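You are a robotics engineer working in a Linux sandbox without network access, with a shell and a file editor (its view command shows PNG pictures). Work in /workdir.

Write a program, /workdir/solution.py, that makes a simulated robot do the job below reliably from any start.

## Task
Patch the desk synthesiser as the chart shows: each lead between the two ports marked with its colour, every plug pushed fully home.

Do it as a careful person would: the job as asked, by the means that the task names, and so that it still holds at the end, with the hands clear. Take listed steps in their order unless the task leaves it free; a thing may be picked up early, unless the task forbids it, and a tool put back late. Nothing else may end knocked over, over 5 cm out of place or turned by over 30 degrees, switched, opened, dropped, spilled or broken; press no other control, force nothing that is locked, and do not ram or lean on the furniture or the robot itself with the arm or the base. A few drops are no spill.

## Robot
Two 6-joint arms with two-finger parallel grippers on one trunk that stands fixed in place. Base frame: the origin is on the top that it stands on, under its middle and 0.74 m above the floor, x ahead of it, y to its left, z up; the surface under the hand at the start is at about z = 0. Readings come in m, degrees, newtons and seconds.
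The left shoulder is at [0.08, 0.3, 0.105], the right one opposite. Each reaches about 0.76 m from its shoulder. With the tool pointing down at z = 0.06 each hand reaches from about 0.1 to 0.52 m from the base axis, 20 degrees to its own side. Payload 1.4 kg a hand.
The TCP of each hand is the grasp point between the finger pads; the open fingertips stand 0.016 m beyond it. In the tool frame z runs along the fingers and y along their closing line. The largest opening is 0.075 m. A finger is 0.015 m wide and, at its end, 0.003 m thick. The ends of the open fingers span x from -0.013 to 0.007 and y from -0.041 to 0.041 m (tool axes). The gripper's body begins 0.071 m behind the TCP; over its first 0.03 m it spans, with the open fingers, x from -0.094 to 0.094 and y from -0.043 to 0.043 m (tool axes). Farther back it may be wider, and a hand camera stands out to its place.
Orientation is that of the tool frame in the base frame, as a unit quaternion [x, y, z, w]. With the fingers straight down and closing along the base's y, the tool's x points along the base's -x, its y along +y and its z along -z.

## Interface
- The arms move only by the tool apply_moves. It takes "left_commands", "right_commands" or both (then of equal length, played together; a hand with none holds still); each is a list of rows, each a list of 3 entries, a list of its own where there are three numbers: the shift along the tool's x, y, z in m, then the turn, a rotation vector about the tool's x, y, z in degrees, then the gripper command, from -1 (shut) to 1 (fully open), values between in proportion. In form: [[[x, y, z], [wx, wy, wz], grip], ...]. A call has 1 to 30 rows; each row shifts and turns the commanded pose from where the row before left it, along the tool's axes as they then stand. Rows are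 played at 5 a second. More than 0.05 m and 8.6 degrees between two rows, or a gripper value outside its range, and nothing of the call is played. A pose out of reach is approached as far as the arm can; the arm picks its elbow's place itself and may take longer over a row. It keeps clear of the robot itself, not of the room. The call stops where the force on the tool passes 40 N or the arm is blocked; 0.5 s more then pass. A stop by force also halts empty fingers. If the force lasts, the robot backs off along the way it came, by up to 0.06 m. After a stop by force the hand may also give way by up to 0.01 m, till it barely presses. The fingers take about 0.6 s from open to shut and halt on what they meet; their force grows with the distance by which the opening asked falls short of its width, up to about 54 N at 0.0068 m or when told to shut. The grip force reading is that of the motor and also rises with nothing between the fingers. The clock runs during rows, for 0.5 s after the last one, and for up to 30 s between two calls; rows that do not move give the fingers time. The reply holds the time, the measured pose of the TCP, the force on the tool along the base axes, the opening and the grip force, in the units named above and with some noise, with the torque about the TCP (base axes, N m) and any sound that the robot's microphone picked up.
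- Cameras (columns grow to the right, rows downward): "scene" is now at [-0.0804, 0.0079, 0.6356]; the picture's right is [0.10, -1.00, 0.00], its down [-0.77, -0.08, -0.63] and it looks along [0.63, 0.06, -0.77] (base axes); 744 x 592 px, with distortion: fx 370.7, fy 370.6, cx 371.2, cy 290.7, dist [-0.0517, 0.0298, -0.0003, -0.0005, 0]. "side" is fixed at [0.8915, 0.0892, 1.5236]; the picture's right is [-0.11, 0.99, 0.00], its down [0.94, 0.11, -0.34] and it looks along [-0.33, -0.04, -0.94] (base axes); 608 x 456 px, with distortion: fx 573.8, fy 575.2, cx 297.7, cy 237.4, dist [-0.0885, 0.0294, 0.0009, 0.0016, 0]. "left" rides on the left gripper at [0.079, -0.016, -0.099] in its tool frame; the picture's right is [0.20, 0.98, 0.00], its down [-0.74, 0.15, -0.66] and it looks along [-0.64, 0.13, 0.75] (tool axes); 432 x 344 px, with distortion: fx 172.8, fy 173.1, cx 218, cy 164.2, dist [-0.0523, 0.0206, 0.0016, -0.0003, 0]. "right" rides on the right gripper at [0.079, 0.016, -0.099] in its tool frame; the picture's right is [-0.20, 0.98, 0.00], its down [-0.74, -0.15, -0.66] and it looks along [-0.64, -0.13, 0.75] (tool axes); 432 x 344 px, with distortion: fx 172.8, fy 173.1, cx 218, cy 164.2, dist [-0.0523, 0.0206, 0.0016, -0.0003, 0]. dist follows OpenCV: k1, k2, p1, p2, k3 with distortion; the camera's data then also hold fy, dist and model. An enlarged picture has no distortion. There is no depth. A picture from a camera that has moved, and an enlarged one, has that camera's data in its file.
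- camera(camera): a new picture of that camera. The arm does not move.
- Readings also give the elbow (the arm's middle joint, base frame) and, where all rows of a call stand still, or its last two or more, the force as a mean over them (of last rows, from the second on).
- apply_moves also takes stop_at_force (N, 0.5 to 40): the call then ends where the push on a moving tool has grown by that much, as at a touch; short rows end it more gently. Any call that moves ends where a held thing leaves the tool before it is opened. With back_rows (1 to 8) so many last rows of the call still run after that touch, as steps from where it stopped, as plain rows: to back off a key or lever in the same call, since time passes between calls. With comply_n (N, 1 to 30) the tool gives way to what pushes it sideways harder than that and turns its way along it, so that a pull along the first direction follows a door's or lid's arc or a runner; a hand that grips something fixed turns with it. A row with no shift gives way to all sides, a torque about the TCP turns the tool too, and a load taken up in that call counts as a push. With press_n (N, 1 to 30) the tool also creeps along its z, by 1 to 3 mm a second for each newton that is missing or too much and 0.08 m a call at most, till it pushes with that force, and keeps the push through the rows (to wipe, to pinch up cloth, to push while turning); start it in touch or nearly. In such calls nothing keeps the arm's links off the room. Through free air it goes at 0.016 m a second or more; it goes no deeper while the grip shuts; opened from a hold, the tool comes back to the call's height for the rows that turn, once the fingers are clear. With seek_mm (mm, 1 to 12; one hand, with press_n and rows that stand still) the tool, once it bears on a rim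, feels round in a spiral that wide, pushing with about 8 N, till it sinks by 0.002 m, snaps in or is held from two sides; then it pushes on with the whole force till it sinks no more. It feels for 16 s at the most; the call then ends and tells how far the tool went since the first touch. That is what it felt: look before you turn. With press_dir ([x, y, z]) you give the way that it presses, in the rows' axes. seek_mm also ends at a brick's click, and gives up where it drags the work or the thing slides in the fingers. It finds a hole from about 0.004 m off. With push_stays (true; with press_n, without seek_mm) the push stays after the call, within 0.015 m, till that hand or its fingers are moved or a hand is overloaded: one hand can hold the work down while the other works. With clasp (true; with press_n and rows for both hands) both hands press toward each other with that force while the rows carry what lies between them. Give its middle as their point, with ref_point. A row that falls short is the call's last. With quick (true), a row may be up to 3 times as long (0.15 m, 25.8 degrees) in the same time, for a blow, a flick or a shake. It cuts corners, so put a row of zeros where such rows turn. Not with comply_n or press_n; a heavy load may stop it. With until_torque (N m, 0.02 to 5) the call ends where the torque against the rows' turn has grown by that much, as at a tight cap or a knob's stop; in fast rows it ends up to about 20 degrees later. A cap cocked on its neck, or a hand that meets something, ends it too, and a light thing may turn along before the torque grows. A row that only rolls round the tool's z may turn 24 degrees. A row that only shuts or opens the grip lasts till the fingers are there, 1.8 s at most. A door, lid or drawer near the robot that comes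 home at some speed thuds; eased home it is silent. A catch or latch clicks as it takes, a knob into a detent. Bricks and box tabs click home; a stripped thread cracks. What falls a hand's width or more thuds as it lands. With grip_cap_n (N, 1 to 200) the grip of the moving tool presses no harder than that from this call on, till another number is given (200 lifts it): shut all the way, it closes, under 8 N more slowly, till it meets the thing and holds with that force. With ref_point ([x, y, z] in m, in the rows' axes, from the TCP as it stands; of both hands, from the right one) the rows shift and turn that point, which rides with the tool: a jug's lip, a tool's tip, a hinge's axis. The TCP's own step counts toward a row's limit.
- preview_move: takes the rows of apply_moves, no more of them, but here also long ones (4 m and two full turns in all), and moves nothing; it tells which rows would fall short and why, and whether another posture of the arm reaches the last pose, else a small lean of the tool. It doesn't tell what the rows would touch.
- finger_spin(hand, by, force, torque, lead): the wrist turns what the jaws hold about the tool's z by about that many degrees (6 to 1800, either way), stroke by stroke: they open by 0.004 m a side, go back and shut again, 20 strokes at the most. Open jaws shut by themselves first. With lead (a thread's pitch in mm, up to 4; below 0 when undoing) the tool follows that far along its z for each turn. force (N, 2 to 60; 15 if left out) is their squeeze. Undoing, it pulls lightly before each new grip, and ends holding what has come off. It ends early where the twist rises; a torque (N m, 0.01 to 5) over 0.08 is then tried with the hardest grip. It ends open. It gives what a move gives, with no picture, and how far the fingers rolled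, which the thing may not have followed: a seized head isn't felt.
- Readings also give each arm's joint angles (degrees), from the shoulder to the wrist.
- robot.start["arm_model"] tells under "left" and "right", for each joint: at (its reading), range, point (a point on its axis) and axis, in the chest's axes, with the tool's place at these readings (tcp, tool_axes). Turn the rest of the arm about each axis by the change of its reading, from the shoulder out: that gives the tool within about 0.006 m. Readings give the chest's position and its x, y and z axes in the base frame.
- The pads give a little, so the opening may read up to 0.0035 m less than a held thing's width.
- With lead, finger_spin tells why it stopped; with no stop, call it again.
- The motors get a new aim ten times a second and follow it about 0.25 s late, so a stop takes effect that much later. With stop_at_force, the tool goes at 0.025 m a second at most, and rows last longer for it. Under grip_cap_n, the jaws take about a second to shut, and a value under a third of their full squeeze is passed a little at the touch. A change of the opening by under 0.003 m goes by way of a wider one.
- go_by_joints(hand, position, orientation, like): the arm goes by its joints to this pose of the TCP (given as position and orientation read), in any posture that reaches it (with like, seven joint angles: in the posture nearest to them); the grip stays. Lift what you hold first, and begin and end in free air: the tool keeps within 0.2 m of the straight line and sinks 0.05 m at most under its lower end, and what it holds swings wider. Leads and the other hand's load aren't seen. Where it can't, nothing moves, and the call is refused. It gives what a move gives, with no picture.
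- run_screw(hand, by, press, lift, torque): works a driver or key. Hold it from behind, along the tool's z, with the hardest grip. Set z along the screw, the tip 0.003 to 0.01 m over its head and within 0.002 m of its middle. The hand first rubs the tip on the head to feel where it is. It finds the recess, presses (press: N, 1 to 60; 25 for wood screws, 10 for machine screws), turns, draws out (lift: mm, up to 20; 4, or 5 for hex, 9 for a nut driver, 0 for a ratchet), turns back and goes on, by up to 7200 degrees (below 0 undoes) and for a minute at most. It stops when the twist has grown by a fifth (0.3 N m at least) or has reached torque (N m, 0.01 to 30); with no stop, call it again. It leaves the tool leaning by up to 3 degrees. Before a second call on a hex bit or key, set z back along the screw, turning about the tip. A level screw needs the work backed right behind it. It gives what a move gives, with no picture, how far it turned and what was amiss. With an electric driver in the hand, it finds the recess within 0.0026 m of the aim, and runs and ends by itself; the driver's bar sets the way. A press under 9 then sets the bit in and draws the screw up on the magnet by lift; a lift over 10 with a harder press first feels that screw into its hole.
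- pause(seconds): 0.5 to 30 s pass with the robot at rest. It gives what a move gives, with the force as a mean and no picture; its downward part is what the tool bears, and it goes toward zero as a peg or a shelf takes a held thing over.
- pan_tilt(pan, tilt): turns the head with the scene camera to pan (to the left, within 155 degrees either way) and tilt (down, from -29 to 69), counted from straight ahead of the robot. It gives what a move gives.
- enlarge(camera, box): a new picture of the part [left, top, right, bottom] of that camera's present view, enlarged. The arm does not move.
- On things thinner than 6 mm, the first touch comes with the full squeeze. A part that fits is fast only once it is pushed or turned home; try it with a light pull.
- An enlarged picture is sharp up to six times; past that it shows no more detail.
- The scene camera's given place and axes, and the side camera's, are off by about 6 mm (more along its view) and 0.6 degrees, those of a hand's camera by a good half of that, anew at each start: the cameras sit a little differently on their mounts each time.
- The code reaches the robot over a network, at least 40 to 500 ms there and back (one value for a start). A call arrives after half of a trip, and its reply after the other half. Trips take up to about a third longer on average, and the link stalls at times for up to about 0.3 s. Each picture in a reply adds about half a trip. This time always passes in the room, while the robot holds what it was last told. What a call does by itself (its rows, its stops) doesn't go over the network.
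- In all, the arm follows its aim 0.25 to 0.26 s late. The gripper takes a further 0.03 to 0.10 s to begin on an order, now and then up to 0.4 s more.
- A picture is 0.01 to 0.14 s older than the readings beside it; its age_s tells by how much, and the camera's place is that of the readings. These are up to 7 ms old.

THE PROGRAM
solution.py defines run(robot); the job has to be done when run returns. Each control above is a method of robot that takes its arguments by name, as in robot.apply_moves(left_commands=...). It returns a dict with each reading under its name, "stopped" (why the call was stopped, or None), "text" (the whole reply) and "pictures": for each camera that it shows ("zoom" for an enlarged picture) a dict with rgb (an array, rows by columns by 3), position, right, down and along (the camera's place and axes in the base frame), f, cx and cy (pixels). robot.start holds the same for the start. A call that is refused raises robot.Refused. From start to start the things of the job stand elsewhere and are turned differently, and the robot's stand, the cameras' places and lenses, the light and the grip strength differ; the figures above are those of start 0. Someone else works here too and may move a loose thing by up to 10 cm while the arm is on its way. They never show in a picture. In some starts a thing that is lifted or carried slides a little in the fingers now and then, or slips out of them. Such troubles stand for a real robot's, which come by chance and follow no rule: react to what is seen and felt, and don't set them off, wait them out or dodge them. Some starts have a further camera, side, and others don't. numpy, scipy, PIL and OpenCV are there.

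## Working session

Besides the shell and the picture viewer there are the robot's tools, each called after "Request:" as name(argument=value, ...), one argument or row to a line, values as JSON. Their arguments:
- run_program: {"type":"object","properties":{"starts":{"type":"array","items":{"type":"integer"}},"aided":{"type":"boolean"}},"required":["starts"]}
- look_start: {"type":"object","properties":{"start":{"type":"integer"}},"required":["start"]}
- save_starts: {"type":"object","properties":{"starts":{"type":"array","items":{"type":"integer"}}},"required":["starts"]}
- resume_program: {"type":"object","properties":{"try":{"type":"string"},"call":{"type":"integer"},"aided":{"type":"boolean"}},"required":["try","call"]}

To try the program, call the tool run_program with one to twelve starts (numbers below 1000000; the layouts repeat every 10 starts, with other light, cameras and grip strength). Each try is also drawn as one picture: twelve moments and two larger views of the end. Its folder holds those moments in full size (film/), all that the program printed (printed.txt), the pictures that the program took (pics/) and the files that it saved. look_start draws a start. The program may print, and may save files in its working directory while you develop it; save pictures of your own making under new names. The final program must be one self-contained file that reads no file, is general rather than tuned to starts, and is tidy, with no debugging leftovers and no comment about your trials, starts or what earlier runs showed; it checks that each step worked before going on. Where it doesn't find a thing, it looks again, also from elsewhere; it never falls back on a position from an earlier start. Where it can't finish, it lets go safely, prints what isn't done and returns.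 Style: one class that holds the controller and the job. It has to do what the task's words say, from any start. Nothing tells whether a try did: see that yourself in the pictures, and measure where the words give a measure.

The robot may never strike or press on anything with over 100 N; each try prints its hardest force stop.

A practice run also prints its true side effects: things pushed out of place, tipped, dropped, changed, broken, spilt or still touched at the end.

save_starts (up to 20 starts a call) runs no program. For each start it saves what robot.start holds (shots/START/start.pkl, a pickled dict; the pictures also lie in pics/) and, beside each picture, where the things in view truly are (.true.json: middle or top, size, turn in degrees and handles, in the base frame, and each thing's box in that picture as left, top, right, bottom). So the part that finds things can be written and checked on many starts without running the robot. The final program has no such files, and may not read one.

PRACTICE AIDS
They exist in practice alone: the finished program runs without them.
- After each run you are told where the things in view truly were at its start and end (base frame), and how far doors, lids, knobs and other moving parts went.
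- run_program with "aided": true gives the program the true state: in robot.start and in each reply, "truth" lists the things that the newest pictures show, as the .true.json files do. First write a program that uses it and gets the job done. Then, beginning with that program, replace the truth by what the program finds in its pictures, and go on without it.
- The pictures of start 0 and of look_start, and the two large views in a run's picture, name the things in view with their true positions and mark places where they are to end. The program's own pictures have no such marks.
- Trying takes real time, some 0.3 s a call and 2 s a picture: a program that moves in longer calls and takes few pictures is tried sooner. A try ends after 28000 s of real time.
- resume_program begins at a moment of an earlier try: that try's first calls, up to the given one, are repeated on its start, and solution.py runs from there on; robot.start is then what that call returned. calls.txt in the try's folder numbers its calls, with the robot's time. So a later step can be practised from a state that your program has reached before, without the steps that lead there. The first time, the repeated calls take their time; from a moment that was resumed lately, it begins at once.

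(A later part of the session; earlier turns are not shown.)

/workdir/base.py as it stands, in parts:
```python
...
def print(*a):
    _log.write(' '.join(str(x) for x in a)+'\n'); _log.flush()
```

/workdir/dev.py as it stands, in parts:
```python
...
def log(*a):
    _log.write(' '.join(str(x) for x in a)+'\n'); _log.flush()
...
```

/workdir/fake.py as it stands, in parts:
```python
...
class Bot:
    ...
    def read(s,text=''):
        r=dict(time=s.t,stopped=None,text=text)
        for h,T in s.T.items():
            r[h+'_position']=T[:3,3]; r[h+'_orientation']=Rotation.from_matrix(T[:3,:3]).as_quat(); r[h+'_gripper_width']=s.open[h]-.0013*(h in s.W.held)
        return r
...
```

Request:
run_program(
  starts=[0,1,2,3,4,5,6,7,8,9],
  aided=true,
)

```text
start 0: the program ran to its end; ended at 1780 s after 1094 calls; force stops 0; side effects: dm lead orange a is still touched; picture: runs/028_start0/film.png
truly, at the start (base frame, m): green synthesiser lead middle [0.339, -0.416, 0.003]; green patch plug middle [0.451, -0.425, 0.007], turned 63.0 degrees; green patch plug middle [0.435, -0.47, 0.007], turned -102.0 degrees; red synthesiser lead middle [0.518, -0.301, 0.012]; red patch plug middle [0.494, -0.192, 0.016], turned 136.0 degrees; red patch plug middle [0.542, -0.192, 0.016], turned 34.0 degrees; yellow synthesiser lead middle [0.398, -0.301, 0.012]; yellow patch plug middle [0.374, -0.192, 0.016], turned 134.0 degrees; yellow patch plug middle [0.422, -0.192, 0.016], turned 49.0 degrees; blue synthesiser lead middle [0.518, 0.341, 0.012]; blue patch plug middle [0.542, 0.232, 0.016], turned -33.0 degrees; blue patch plug middle [0.494, 0.232, 0.016], turned -132.0 degrees; white synthesiser lead middle [0.208, 0.456, 0.003]; white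 patch plug middle [0.283, 0.539, 0.007], turned 102.0 degrees; white patch plug middle [0.311, 0.5, 0.007], turned -30.0 degrees; orange synthesiser lead middle [0.398, 0.341, 0.012]
truly, at the end (base frame, m): green synthesiser lead middle [0.453, -0.073, 0.094]; green patch plug middle [0.397, -0.07, 0.059], turned 175.0 degrees; green patch plug middle [0.436, -0.135, 0.059], turned -14.0 degrees; red synthesiser lead middle [0.474, -0.004, 0.117]; red patch plug middle [0.492, -0.084, 0.059], turned 77.0 degrees; red patch plug middle [0.406, -0.013, 0.059], turned 66.0 degrees; yellow synthesiser lead middle [0.428, -0.022, 0.128]; yellow patch plug middle [0.414, 0.045, 0.059], turned 18.0 degrees; yellow patch plug middle [0.501, -0.027, 0.059], turned 78.0 degrees; blue synthesiser lead middle [0.429, 0.061, 0.085]; blue patch plug middle [0.47, 0.095, 0.059], turned -75.0 degrees; blue patch plug middle [0.462, 0.038, 0.059], turned -57.0 degrees; white synthesiser lead middle [0.449, 0.028, 0.105]; white patch plug middle [0.453, -0.02, 0.059], turned 40.0 degrees; white patch plug middle [0.518, 0.088, 0.059], turned 77.0 degrees; orange synthesiser lead middle [0.471, -0.016, 0.14]

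start 1: the program ran to its end; ended at 1326 s after 786 calls; force stops 0; side effects: dm lead red a is still touched; picture: runs/028_start1/film.png
truly, at the start (base frame, m): green synthesiser lead middle [0.344, -0.442, 0.003]; green patch plug middle [0.454, -0.455, 0.007], turned 47.0 degrees; green patch plug middle [0.439, -0.501, 0.007], turned -85.0 degrees; red synthesiser lead middle [0.522, -0.288, 0.012]; red patch plug middle [0.498, -0.179, 0.016], turned 155.0 degrees; red patch plug middle [0.546, -0.179, 0.016], turned 25.0 degrees; yellow synthesiser lead middle [0.402, -0.288, 0.012]; yellow patch plug middle [0.378, -0.178, 0.016], turned 148.0 degrees; yellow patch plug middle [0.426, -0.178, 0.016], turned 32.0 degrees; blue synthesiser lead middle [0.523, 0.355, 0.012]; blue patch plug middle [0.547, 0.245, 0.016], turned -25.0 degrees; blue patch plug middle [0.499, 0.245, 0.016], turned -149.0 degrees; white synthesiser lead middle [0.342, 0.575, 0.003]; white patch plug middle [0.449, 0.543, 0.007], turned 38.0 degrees; white patch plug middle [0.426, 0.501, 0.007], turned -95.0 degrees; orange synthesiser lead middle [0.403, 0.355, 0.012]
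truly, at the end (base frame, m): green synthesiser lead middle [0.458, -0.037, 0.092]; green patch plug middle [0.407, -0.024, 0.059], turned -29.0 degrees; green patch plug middle [0.455, -0.082, 0.059], turned -140.0 degrees; red synthesiser lead middle [0.444, 0.005, 0.428]; red patch plug middle [0.482, 0.041, 0.58], turned -61.0 degrees; red patch plug middle [0.43, -0.005, 0.245], turned -4.0 degrees; yellow synthesiser lead middle [0.404, -0.286, 0.012]; yellow patch plug middle [0.378, -0.178, 0.016], turned 18.0 degrees; yellow patch plug middle [0.433, -0.175, 0.016], turned 4.0 degrees; blue synthesiser lead middle [0.507, 0.117, 0.079]; blue patch plug middle [0.456, 0.092, 0.059], turned -29.0 degrees; blue patch plug middle [0.456, 0.15, 0.059], turned -57.0 degrees; white synthesiser lead middle [0.441, 0.094, 0.083]; white patch plug middle [0.504, 0.15, 0.059], turned -73.0 degrees; white patch plug middle [0.455, 0.034, 0.059], turned -21.0 degrees; orange synthesiser lead middle [0.404, 0.354, 0.012]

start 2: the program ran to its end; ended at 1580 s after 1174 calls; force stops 0; side effects: dm lead yellow b is still touched; dm lead yellow is still touched; picture: runs/028_start2/film.png
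truly, at the start (base frame, m): green synthesiser lead middle [0.222, -0.467, 0.003]; green patch plug middle [0.334, -0.466, 0.007], turned 54.0 degrees; green patch plug middle [0.324, -0.513, 0.007], turned -78.0 degrees; red synthesiser lead middle [0.518, -0.301, 0.012]; red patch plug middle [0.494, -0.192, 0.016], turned 155.0 degrees; red patch plug middle [0.542, -0.192, 0.016], turned 25.0 degrees; yellow synthesiser lead middle [0.398, -0.301, 0.012]; yellow patch plug middle [0.374, -0.192, 0.016], turned 148.0 degrees; yellow patch plug middle [0.422, -0.192, 0.016], turned 32.0 degrees; blue synthesiser lead middle [0.518, 0.341, 0.012]; blue patch plug middle [0.542, 0.232, 0.016], turned -24.0 degrees; blue patch plug middle [0.494, 0.232, 0.016], turned -149.0 degrees; white synthesiser lead middle [0.29, 0.57, 0.003]; white patch plug middle [0.401, 0.562, 0.007], turned 50.0 degrees; white patch plug middle [0.388, 0.516, 0.007], turned -82.0 degrees; orange synthesiser lead middle [0.398, 0.341, 0.012]
truly, at the end (base frame, m): green synthesiser lead middle [0.454, -0.031, 0.132]; green patch plug middle [0.451, -0.096, 0.059], turned -89.0 degrees; green patch plug middle [0.403, -0.038, 0.059], turned 71.0 degrees; red synthesiser lead middle [0.481, 0.004, 0.119]; red patch plug middle [0.499, -0.038, 0.059], turned 74.0 degrees; red patch plug middle [0.403, 0.02, 0.059], turned -41.0 degrees; yellow synthesiser lead middle [0.411, -0.017, 0.442]; yellow patch plug middle [0.423, -0.032, 0.261], turned -97.0 degrees; yellow patch plug middle [0.467, 0.016, 0.581], turned -142.0 degrees; blue synthesiser lead middle [0.413, 0.143, 0.105]; blue patch plug middle [0.451, 0.078, 0.059], turned 50.0 degrees; blue patch plug middle [0.451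, 0.136, 0.059], turned -72.0 degrees; white synthesiser lead middle [0.435, 0.091, 0.102]; white patch plug middle [0.499, 0.136, 0.059], turned -91.0 degrees; white patch plug middle [0.451, 0.02, 0.059], turned -26.0 degrees; orange synthesiser lead middle [0.398, 0.341, 0.012]

start 3: the program ran to its end; ended at 1606 s after 1114 calls; force stops 0; side effects: none; picture: runs/028_start3/film.png
truly, at the start (base frame, m): green synthesiser lead middle [0.221, -0.539, 0.003]; green patch plug middle [0.299, -0.46, 0.007], turned 100.0 degrees; green patch plug middle [0.325, -0.5, 0.007], turned -32.0 degrees; red synthesiser lead middle [0.518, -0.301, 0.012]; red patch plug middle [0.494, -0.192, 0.016], turned 155.0 degrees; red patch plug middle [0.542, -0.192, 0.016], turned 25.0 degrees; yellow synthesiser lead middle [0.398, -0.301, 0.012]; yellow patch plug middle [0.374, -0.192, 0.016], turned 148.0 degrees; yellow patch plug middle [0.422, -0.192, 0.016], turned 32.0 degrees; blue synthesiser lead middle [0.518, 0.341, 0.012]; blue patch plug middle [0.542, 0.232, 0.016], turned -24.0 degrees; blue patch plug middle [0.494, 0.232, 0.016], turned -149.0 degrees; white synthesiser lead middle [0.095, 0.46, 0.003]; white patch plug middle [0.194, 0.514, 0.007], turned 82.0 degrees; white patch plug middle [0.207, 0.467, 0.007], turned -50.0 degrees; orange synthesiser lead middle [0.398, 0.341, 0.012]
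truly, at the end (base frame, m): green synthesiser lead middle [0.38, -0.075, 0.089]; green patch plug middle [0.403, -0.038, 0.059], turned -65.0 degrees; green patch plug middle [0.451, -0.096, 0.059], turned 75.0 degrees; red synthesiser lead middle [0.486, -0.014, 0.092]; red patch plug middle [0.499, -0.038, 0.059], turned 78.0 degrees; red patch plug middle [0.403, 0.02, 0.059], turned -42.0 degrees; yellow synthesiser lead middle [0.468, 0.081, 0.153]; yellow patch plug middle [0.499, 0.02, 0.059], turned 86.0 degrees; yellow patch plug middle [0.403, 0.078, 0.059], turned 47.0 degrees; blue synthesiser lead middle [0.501, 0.097, 0.081]; blue patch plug middle [0.451, 0.078, 0.06], turned -27.0 degrees; blue patch plug middle [0.451, 0.136, 0.059], turned -63.0 degrees; white synthesiser lead middle [0.43, 0.079, 0.092]; white patch plug middle [0.451, 0.02, 0.059], turned 13.0 degrees; white patch plug middle [0.499, 0.136, 0.059], turned 75.0 degrees; orange synthesiser lead middle [0.434, 0.011, 0.111]
All leads are patched.

start 4: the program ran to its end; ended at 1165 s after 662 calls; force stops 0; side effects: dm lead white a is still touched; dm lead white is still touched; picture: runs/028_start4/film.png
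truly, at the start (base frame, m): green synthesiser lead middle [0.163, -0.514, 0.003]; green patch plug middle [0.258, -0.456, 0.007], turned 86.0 degrees; green patch plug middle [0.274, -0.501, 0.007], turned -46.0 degrees; red synthesiser lead middle [0.518, -0.301, 0.012]; red patch plug middle [0.494, -0.192, 0.016], turned 155.0 degrees; red patch plug middle [0.542, -0.192, 0.016], turned 25.0 degrees; yellow synthesiser lead middle [0.398, -0.301, 0.012]; yellow patch plug middle [0.374, -0.192, 0.016], turned 148.0 degrees; yellow patch plug middle [0.422, -0.192, 0.016], turned 32.0 degrees; blue synthesiser lead middle [0.518, 0.341, 0.012]; blue patch plug middle [0.542, 0.232, 0.016], turned -24.0 degrees; blue patch plug middle [0.494, 0.232, 0.016], turned -149.0 degrees; white synthesiser lead middle [0.291, 0.515, 0.003]; white patch plug middle [0.402, 0.505, 0.007], turned 49.0 degrees; white patch plug middle [0.388, 0.459, 0.007], turned -84.0 degrees; orange synthesiser lead middle [0.398, 0.341, 0.012]
truly, at the end (base frame, m): green synthesiser lead middle [0.163, -0.514, 0.003]; green patch plug middle [0.258, -0.456, 0.007], turned 86.0 degrees; green patch plug middle [0.274, -0.501, 0.007], turned -46.0 degrees; red synthesiser lead middle [0.518, -0.301, 0.012]; red patch plug middle [0.494, -0.192, 0.016], turned 155.0 degrees; red patch plug middle [0.542, -0.192, 0.016], turned 25.0 degrees; yellow synthesiser lead middle [0.398, -0.301, 0.012]; yellow patch plug middle [0.374, -0.192, 0.016], turned 148.0 degrees; yellow patch plug middle [0.422, -0.192, 0.016], turned 32.0 degrees; blue synthesiser lead middle [0.374, 0.135, 0.168]; blue patch plug middle [0.394, 0.101, 0.059], turned 68.0 degrees; blue patch plug middle [0.378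, 0.156, 0.064], turned -54.0 degrees; white synthesiser lead middle [0.391, 0.017, 0.452]; white patch plug middle [0.411, 0.083, 0.585], turned 165.0 degrees; white patch plug middle [0.398, 0.02, 0.275], turned -111.0 degrees; orange synthesiser lead middle [0.41, 0.347, 0.012]

start 5: the program ran to its end; ended at 1888 s after 1147 calls; force stops 0; side effects: dm lead yellow a is still touched; dm lead yellow is still touched; picture: runs/028_start5/film.png
truly, at the start (base frame, m): green synthesiser lead middle [0.14, -0.508, 0.003]; green patch plug middle [0.247, -0.541, 0.007], turned 37.0 degrees; green patch plug middle [0.223, -0.583, 0.007], turned -95.0 degrees; red synthesiser lead middle [0.518, -0.401, 0.012]; red patch plug middle [0.494, -0.292, 0.016], turned 155.0 degrees; red patch plug middle [0.542, -0.292, 0.016], turned 25.0 degrees; yellow synthesiser lead middle [0.398, -0.401, 0.012]; yellow patch plug middle [0.374, -0.292, 0.016], turned 148.0 degrees; yellow patch plug middle [0.422, -0.292, 0.016], turned 32.0 degrees; blue synthesiser lead middle [0.518, 0.241, 0.012]; blue patch plug middle [0.542, 0.132, 0.016], turned -24.0 degrees; blue patch plug middle [0.494, 0.132, 0.016], turned -149.0 degrees; white synthesiser lead middle [0.306, 0.388, 0.003]; white patch plug middle [0.416, 0.404, 0.007], turned 63.0 degrees; white patch plug middle [0.413, 0.356, 0.007], turned -70.0 degrees; orange synthesiser lead middle [0.398, 0.241, 0.012]
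truly, at the end (base frame, m): green synthesiser lead middle [0.466, -0.033, 0.112]; green patch plug middle [0.533, -0.078, 0.059], turned -107.0 degrees; green patch plug middle [0.492, -0.015, 0.059], turned -51.0 degrees; red synthesiser lead middle [0.51, -0.026, 0.137]; red patch plug middle [0.587, -0.026, 0.059], turned 48.0 degrees; red patch plug middle [0.498, 0.042, 0.059], turned -23.0 degrees; yellow synthesiser lead middle [0.52, 0.263, 0.07]; yellow patch plug middle [0.579, 0.336, 0.044], turned 28.0 degrees; yellow patch plug middle [0.59, 0.248, 0.016], turned -91.0 degrees; blue synthesiser lead middle [0.598, 0.101, 0.082]; blue patch plug middle [0.551, 0.095, 0.059], turned -86.0 degrees; blue patch plug middle [0.557, 0.153, 0.059], turned -92.0 degrees; white synthesiser lead middle [0.54, 0.107, 0.091]; white patch plug middle [0.605, 0.148, 0.059], turned -92.0 degrees; white patch plug middle [0.545, 0.037, 0.059], turned -47.0 degrees; orange synthesiser lead middle [0.373, 0.303, 0.012]

start 6: the program ran to its end; ended at 1036 s after 847 calls; force stops 0; side effects: dm synth was pushed out of place; picture: runs/028_start6/film.png
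truly, at the start (base frame, m): green synthesiser lead middle [0.288, -0.491, 0.003]; green patch plug middle [0.377, -0.423, 0.007], turned 91.0 degrees; green patch plug middle [0.397, -0.467, 0.007], turned -41.0 degrees; red synthesiser lead middle [0.518, -0.301, 0.012]; red patch plug middle [0.494, -0.192, 0.016], turned 155.0 degrees; red patch plug middle [0.542, -0.192, 0.016], turned 25.0 degrees; yellow synthesiser lead middle [0.398, -0.301, 0.012]; yellow patch plug middle [0.374, -0.192, 0.016], turned 148.0 degrees; yellow patch plug middle [0.422, -0.192, 0.016], turned 32.0 degrees; blue synthesiser lead middle [0.518, 0.341, 0.012]; blue patch plug middle [0.542, 0.232, 0.016], turned -24.0 degrees; blue patch plug middle [0.494, 0.232, 0.016], turned -149.0 degrees; white synthesiser lead middle [0.167, 0.545, 0.003]; white patch plug middle [0.276, 0.523, 0.007], turned 43.0 degrees; white patch plug middle [0.257, 0.479, 0.007], turned -90.0 degrees; orange synthesiser lead middle [0.398, 0.341, 0.012]
truly, at the end (base frame, m): green synthesiser lead middle [0.432, -0.315, 0.069]; green patch plug middle [0.466, -0.33, 0.027], turned 53.0 degrees; green patch plug middle [0.33, -0.286, 0.058], turned 16.0 degrees; red synthesiser lead middle [0.509, -0.382, 0.011]; red patch plug middle [0.363, -0.383, 0.016], turned 89.0 degrees; red patch plug middle [0.578, -0.255, 0.016], turned -164.0 degrees; yellow synthesiser lead middle [0.401, -0.411, 0.01]; yellow patch plug middle [0.292, -0.395, 0.007], turned 74.0 degrees; yellow patch plug middle [0.298, -0.382, 0.011], turned 32.0 degrees; blue synthesiser lead middle [0.509, -0.134, 0.116]; blue patch plug middle [0.483, -0.202, 0.061], turned -15.0 degrees; blue patch plug middle [0.534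, -0.175, 0.062], turned -130.0 degrees; white synthesiser lead middle [0.487, -0.287, 0.07]; white patch plug middle [0.557, -0.217, 0.063], turned -139.0 degrees; white patch plug middle [0.414, -0.315, 0.063], turned 150.0 degrees; orange synthesiser lead middle [0.4, 0.333, 0.012]

start 7: the program ran to its end; ended at 618 s after 324 calls; force stops 0; side effects: none; picture: runs/028_start7/film.png
truly, at the start (base frame, m): green synthesiser lead middle [0.321, -0.559, 0.003]; green patch plug middle [0.393, -0.474, 0.007], turned 123.0 degrees; green patch plug middle [0.422, -0.512, 0.007], turned 122.0 degrees; red synthesiser lead middle [0.518, -0.301, 0.012]; red patch plug middle [0.494, -0.192, 0.016], turned 155.0 degrees; red patch plug middle [0.542, -0.192, 0.016], turned 25.0 degrees; yellow synthesiser lead middle [0.398, -0.301, 0.012]; yellow patch plug middle [0.374, -0.192, 0.016], turned 148.0 degrees; yellow patch plug middle [0.422, -0.192, 0.016], turned 32.0 degrees; blue synthesiser lead middle [0.518, 0.341, 0.012]; blue patch plug middle [0.542, 0.232, 0.016], turned -24.0 degrees; blue patch plug middle [0.494, 0.232, 0.016], turned -149.0 degrees; white synthesiser lead middle [0.33, 0.541, 0.003]; white patch plug middle [0.442, 0.538, 0.007], turned 53.0 degrees; white patch plug middle [0.431, 0.491, 0.007], turned -79.0 degrees; orange synthesiser lead middle [0.398, 0.341, 0.012]
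truly, at the end (base frame, m): green synthesiser lead middle [0.321, -0.559, 0.003]; green patch plug middle [0.393, -0.474, 0.007], turned 123.0 degrees; green patch plug middle [0.422, -0.512, 0.007], turned 122.0 degrees; red synthesiser lead middle [0.518, -0.301, 0.012]; red patch plug middle [0.494, -0.192, 0.016], turned 155.0 degrees; red patch plug middle [0.542, -0.192, 0.016], turned 25.0 degrees; yellow synthesiser lead middle [0.398, -0.301, 0.012]; yellow patch plug middle [0.374, -0.192, 0.016], turned 148.0 degrees; yellow patch plug middle [0.422, -0.192, 0.016], turned 32.0 degrees; blue synthesiser lead middle [0.403, 0.094, 0.095]; blue patch plug middle [0.451, 0.136, 0.059], turned -64.0 degrees; blue patch plug middle [0.451, 0.078, 0.059], turned 47.0 degrees; white synthesiser lead middle [0.355, 0.386, 0.02]; white patch plug middle [0.44, 0.324, 0.019], turned 140.0 degrees; white patch plug middle [0.436, 0.37, 0.017], turned 115.0 degrees; orange synthesiser lead middle [0.397, 0.342, 0.012]

start 8: the program ran to its end; ended at 923 s after 534 calls; force stops 0; side effects: dm lead white b is still touched; dm lead white is still touched; picture: runs/028_start8/film.png
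truly, at the start (base frame, m): green synthesiser lead middle [0.251, -0.436, 0.003]; green patch plug middle [0.363, -0.441, 0.007], turned 51.0 degrees; green patch plug middle [0.35, -0.488, 0.007], turned -81.0 degrees; red synthesiser lead middle [0.518, -0.301, 0.012]; red patch plug middle [0.494, -0.192, 0.016], turned 155.0 degrees; red patch plug middle [0.542, -0.192, 0.016], turned 25.0 degrees; yellow synthesiser lead middle [0.398, -0.301, 0.012]; yellow patch plug middle [0.374, -0.192, 0.016], turned 148.0 degrees; yellow patch plug middle [0.422, -0.192, 0.016], turned 32.0 degrees; blue synthesiser lead middle [0.518, 0.341, 0.012]; blue patch plug middle [0.542, 0.232, 0.016], turned -24.0 degrees; blue patch plug middle [0.494, 0.232, 0.016], turned -149.0 degrees; white synthesiser lead middle [0.307, 0.547, 0.003]; white patch plug middle [0.418, 0.537, 0.007], turned 49.0 degrees; white patch plug middle [0.403, 0.491, 0.007], turned -83.0 degrees; orange synthesiser lead middle [0.398, 0.341, 0.012]
truly, at the end (base frame, m): green synthesiser lead middle [0.251, -0.436, 0.003]; green patch plug middle [0.363, -0.441, 0.007], turned 51.0 degrees; green patch plug middle [0.35, -0.488, 0.007], turned -81.0 degrees; red synthesiser lead middle [0.518, -0.301, 0.012]; red patch plug middle [0.497, -0.191, 0.016], turned 176.0 degrees; red patch plug middle [0.542, -0.192, 0.016], turned 19.0 degrees; yellow synthesiser lead middle [0.398, -0.301, 0.012]; yellow patch plug middle [0.374, -0.192, 0.016], turned 148.0 degrees; yellow patch plug middle [0.422, -0.192, 0.016], turned 151.0 degrees; blue synthesiser lead middle [0.449, 0.121, 0.163]; blue patch plug middle [0.451, 0.078, 0.059], turned 46.0 degrees; blue patch plug middle [0.451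, 0.136, 0.059], turned -70.0 degrees; white synthesiser lead middle [0.432, 0.012, 0.416]; white patch plug middle [0.439, -0.004, 0.229], turned 162.0 degrees; white patch plug middle [0.46, -0.012, 0.571], turned 85.0 degrees; orange synthesiser lead middle [0.398, 0.341, 0.012]

start 9: the program ran to its end; ended at 1759 s after 1149 calls; force stops 0; side effects: dm lead orange a is still touched; dm lead orange b is still touched; picture: runs/028_start9/film.png
truly, at the start (base frame, m): green synthesiser lead middle [0.348, -0.496, 0.003]; green patch plug middle [0.443, -0.437, 0.007], turned 86.0 degrees; green patch plug middle [0.459, -0.482, 0.007], turned -46.0 degrees; red synthesiser lead middle [0.518, -0.301, 0.012]; red patch plug middle [0.494, -0.192, 0.016], turned 155.0 degrees; red patch plug middle [0.542, -0.192, 0.016], turned 25.0 degrees; yellow synthesiser lead middle [0.398, -0.301, 0.012]; yellow patch plug middle [0.374, -0.192, 0.016], turned 148.0 degrees; yellow patch plug middle [0.422, -0.192, 0.016], turned 32.0 degrees; blue synthesiser lead middle [0.518, 0.341, 0.012]; blue patch plug middle [0.542, 0.232, 0.016], turned -24.0 degrees; blue patch plug middle [0.494, 0.232, 0.016], turned -149.0 degrees; white synthesiser lead middle [0.142, 0.507, 0.003]; white patch plug middle [0.253, 0.497, 0.007], turned 49.0 degrees; white patch plug middle [0.239, 0.452, 0.007], turned -83.0 degrees; orange synthesiser lead middle [0.398, 0.341, 0.012]
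truly, at the end (base frame, m): green synthesiser lead middle [0.415, -0.072, 0.119]; green patch plug middle [0.451, -0.096, 0.059], turned -91.0 degrees; green patch plug middle [0.403, -0.038, 0.059], turned 95.0 degrees; red synthesiser lead middle [0.479, 0.04, 0.104]; red patch plug middle [0.499, -0.038, 0.059], turned 80.0 degrees; red patch plug middle [0.403, 0.02, 0.059], turned 70.0 degrees; yellow synthesiser lead middle [0.487, 0.089, 0.129]; yellow patch plug middle [0.499, 0.02, 0.059], turned 84.0 degrees; yellow patch plug middle [0.403, 0.078, 0.059], turned 47.0 degrees; blue synthesiser lead middle [0.411, 0.111, 0.088]; blue patch plug middle [0.451, 0.136, 0.059], turned -67.0 degrees; blue patch plug middle [0.451, 0.078, 0.059], turned -29.0 degrees; white synthesiser lead middle [0.428, 0.089, 0.091]; white patch plug middle [0.499, 0.136, 0.059], turned -90.0 degrees; white patch plug middle [0.451, 0.02, 0.059], turned 83.0 degrees; orange synthesiser lead middle [0.436, 0.092, 0.228]
```

```bash
cd /workdir && cat > lg.py <<'E'
"""one-line story of each try"""
import sys,glob,re
short={'does not go into its port':'noentry','does not keep still':'notstill','is not between the fingers':'missed','does not show':'noshow','is no longer where it was':'gone','sits too askew in the fingers':'askew','lies where no hand can take it':'notake','has slipped from':'SLIP','ports do not show':'nopanel','was not found':'notfound','come out':'stuck'}
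for d in sorted(glob.glob(f'runs/{sys.argv[1]}'+('' if '_' in sys.argv[1] else '*')),key=lambda d:int(d.split('start')[-1])):
    out=[]; L=open(d+'/log.txt').read().split('\n'); lastt=''; col=''
    for l in L:
        m=re.match(r'\[#(\d+) t(\d+) r(\d+)\] (\w+) ?(.*)',l)
        if m:
            k=m[4]; last=m
            if k=='advance' and m[5]!=col: col=m[5]; out.append('\n  '+col)
            if k=='take': out.append('%sT'%m[1])
            elif k=='enter': out.append('%sE%s%s'%(m[1],m[5][0],m[5].split()[1]))
            elif k in('catch','hand_over','set_down'): out.append(m[1]+k[0].upper())
            elif k=='SETBACK': out.append('%s!%s'%(m[1],next((v for s,v in short.items() if s in m[5]),m[5][4:90])))
        elif 'gauge' in l and 'File' not in l and 'self.' not in l:
            w=l.split()
            if w[4][0]=='F' or float(w[6])>1 or float(w[8])<.3: out.append('(%s%s %s %s)'%(w[4][0],w[3],w[6],w[8][1:]))
        elif 'TEXT' in l and "['heard: snap']" not in l:
            t=re.sub(r'\d+','',l)[:40]
            if t!=lastt: out.append('<%s>'%l.strip()[5:80])
            lastt=t
        elif re.match(r'\w*(Error|Refused)',l) or l.startswith('not done') or l.startswith('all '): out.append(l[:100])
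    print(d[9:],'t',last[2],'r',last[3],' '.join(out))
E
python3 lg.py 028
```

```text
start0 t 1765 r 4166 
  blue 48T 61C 81Er3 (F3 12.5 .31) 121El13 152T 167El10 
  white 208T 219C 239H 245C 275Er4 (F4 12.8 .60) 305El14 347T 362Er7 
  green 407T 420C 439H 445C 456!noshow 460C 464!noshow 469C 473!noshow 477S 491T 502C 517H 523C 553Er1 589El9 (F9 12.0 .47) 617T 632Er3 
  red 694T 710C 740El6 785Er5 
  yellow 826T 839C 874El9 921Er8 (F8 12.2 .45) 982T 
  orange 1012T 1025C 1050El12 1083Er2 RuntimeError: late
start1 t 1324 r 2953 
  blue 47T 60C 85El13 122Er3 (F3 12.8 .43) 151T 166El10 
  white 218T 232C 262Er3 (F3 12.2 .45) 328El14 (F14 9.8 .51) 364T 389T 405El7 
  green 459T 472C 487H 493C 528El9 (F9 12.0 .49) 558Er1 591T 606El3 
  red 644T 657C 661!noshow 665C 669!noshow 673C 677!noshow 681S 695T 705C 720H 726C 730!noshow 734C 739!noshow 743C 747!noshow 751S 765T 778C 785!noshow RuntimeError: enough
start2 t 1578 r 3811 
  blue 50T 64C 89El13 149Er4 (F4 12.5 .39) 190T 205Er10 
  white 242T 256C 281Er4 (F4 -0.5 .54) 323El14 366T 381Er7 (F7 5.2 .44) 421T 
  green 450T 463C 483H 489C 510El9 (F9 11.5 .53) 540Er1 575T 590Er3 
  red 627T 633!notake 647T 660C 690Er5 721El9 (F9 12.8 .68) 749T 766El6 
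  yellow 803T 816C 841El9 919!noentry 926El9 (F9 2.8 .60) 981Er8 1043!noentry (F9 2.8 .60) 1050Er8 1122!noentry (F9 3.0 .62) 1127S 1135T 1153C 1157!noshow 1161C 1165!noshow 1169C 1173!noshow RuntimeError: enough
start3 t 1589 r 3800 
  blue 48T 61C 73!missed 77C 102El13 138Er3 (F3 11.0 .44) 168T 183El10 
  white 226T 240C 284H 290C 315Er4 (F4 13.2 .48) 345El14 380T 396Er7 
  green 490T 504C 529Er1 562El9 (F9 11.0 .48) 600T 616El3 
  red 655T 668C 672!noshow 676C 716Er5 748El9 (F9 12.0 .49) 798T 816El6 
  yellow 858T 871C 906El9 939Er8 
  orange 986T 1005C 1035El12 1069Er2 all [#1114 t1600 r3835]
start4 t 1162 r 2687 
  blue 46T 62C 91El13 125Er4 (F4 11.2 .44) 165T 182Er10 
  white 231T 242C 257H 263C 284Er4 406!noentry 413Er4 533!noentry 535H 541C 552!noshow 556C 582!noshow 586C 607!noshow 611S 625T 635C 646!noshow 650C 661!noshow RuntimeError: enough
start5 t 1888 r 4210 
  blue 47T 63C 88El13 131Er6 (F6 12.0 .54) 163T <178 ['the left upper arm leant on something, up to 10 N']> 180El10 
  white 224T 239C 243!noshow 247C 251!noshow 255C 259!noshow 263S 276T 289C 309El14 345Er3 (F3 11.2 .51) 385T 400El7 
  green 443T 454C 474H 480C 506El12 (F12 11.5 .45) 564Er1 597T 613El3 
  red 648T 661C 686Er5 717El12 (F12 11.5 .64) 745T 761El6 
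  yellow 799T 812C 837El9 (F9 3.3 .66) 875Er8 (F8 11.5 .51) 917T (F9 3.3 .66) 947T (F9 3.8 .64) 975T (F9 3.5 .66) 1004T (F9 3.5 .65) 1033T (F9 3.3 .66) 1061T (F9 24.8 .00) 1091T 1108C 1112!noshow 1116C 1132!noshow 1136C 1140!noshow 1144S RuntimeError: late
start6 t 1034 r 2812 
  blue 48T 61C 86El13 120Er4 (F4 12.0 .35) 169T 183Er10 
  white 235T 249C 274Er4 (F4 12.0 .51) 318El14 361T 377Er7 
  green 417T 431C 461Er1 498El9 (F9 12.2 .38) 530T 547Er3 669!noentry <673 ['heard: pop']> (T1 13.2 .08) 676Er3 798!noentry (T1 23.2 .09) 803S 813!nopanel (T1 -2.0 .00) 822!nopanel 830!nopanel 838!nopanel 846!nopanel RuntimeError: enough
start7 t 617 r 918 
  blue 47T 60C 95Er4 (F4 11.5 .30) 134El13 169T 183Er10 
  white 219T 230C 234!noshow 238C 242!noshow 246C 250!noshow 254S 268T 281C 285!noshow 289C 293!noshow 297C 302!noshow 306S 320T 323!notake RuntimeError: enough
start8 t 921 r 1935 
  blue 48T 65C 90El13 128Er4 (F4 11.8 .39) 174T 189Er10 
  white 227T 240C 284!notstill 288C 295!noshow 299C 319H 325C 356!noshow 360C 390!noshow 394C 430!noshow 434S 448T 459C 503!notstill 508C 533!noshow RuntimeError: enough
start9 t 1731 r 4117 
  blue 53T 66C 91Er3 (F3 12.2 .35) 128El13 165T 181El10 
  white 238T 252C 282Er4 (F4 12.5 .43) 352El14 384T 400Er7 
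  green 457T 470C 494H 500C 520El9 602!noentry 609El9 (F9 11.8 .52) 649Er1 686T 703Er3 
  red 742T 755C 780El6 822Er5 
  yellow 866T 879C 909El9 996Er8 (F8 10.0 .56) 1059T 
  orange 1087T 1100C 1125El12 RuntimeError: late
```

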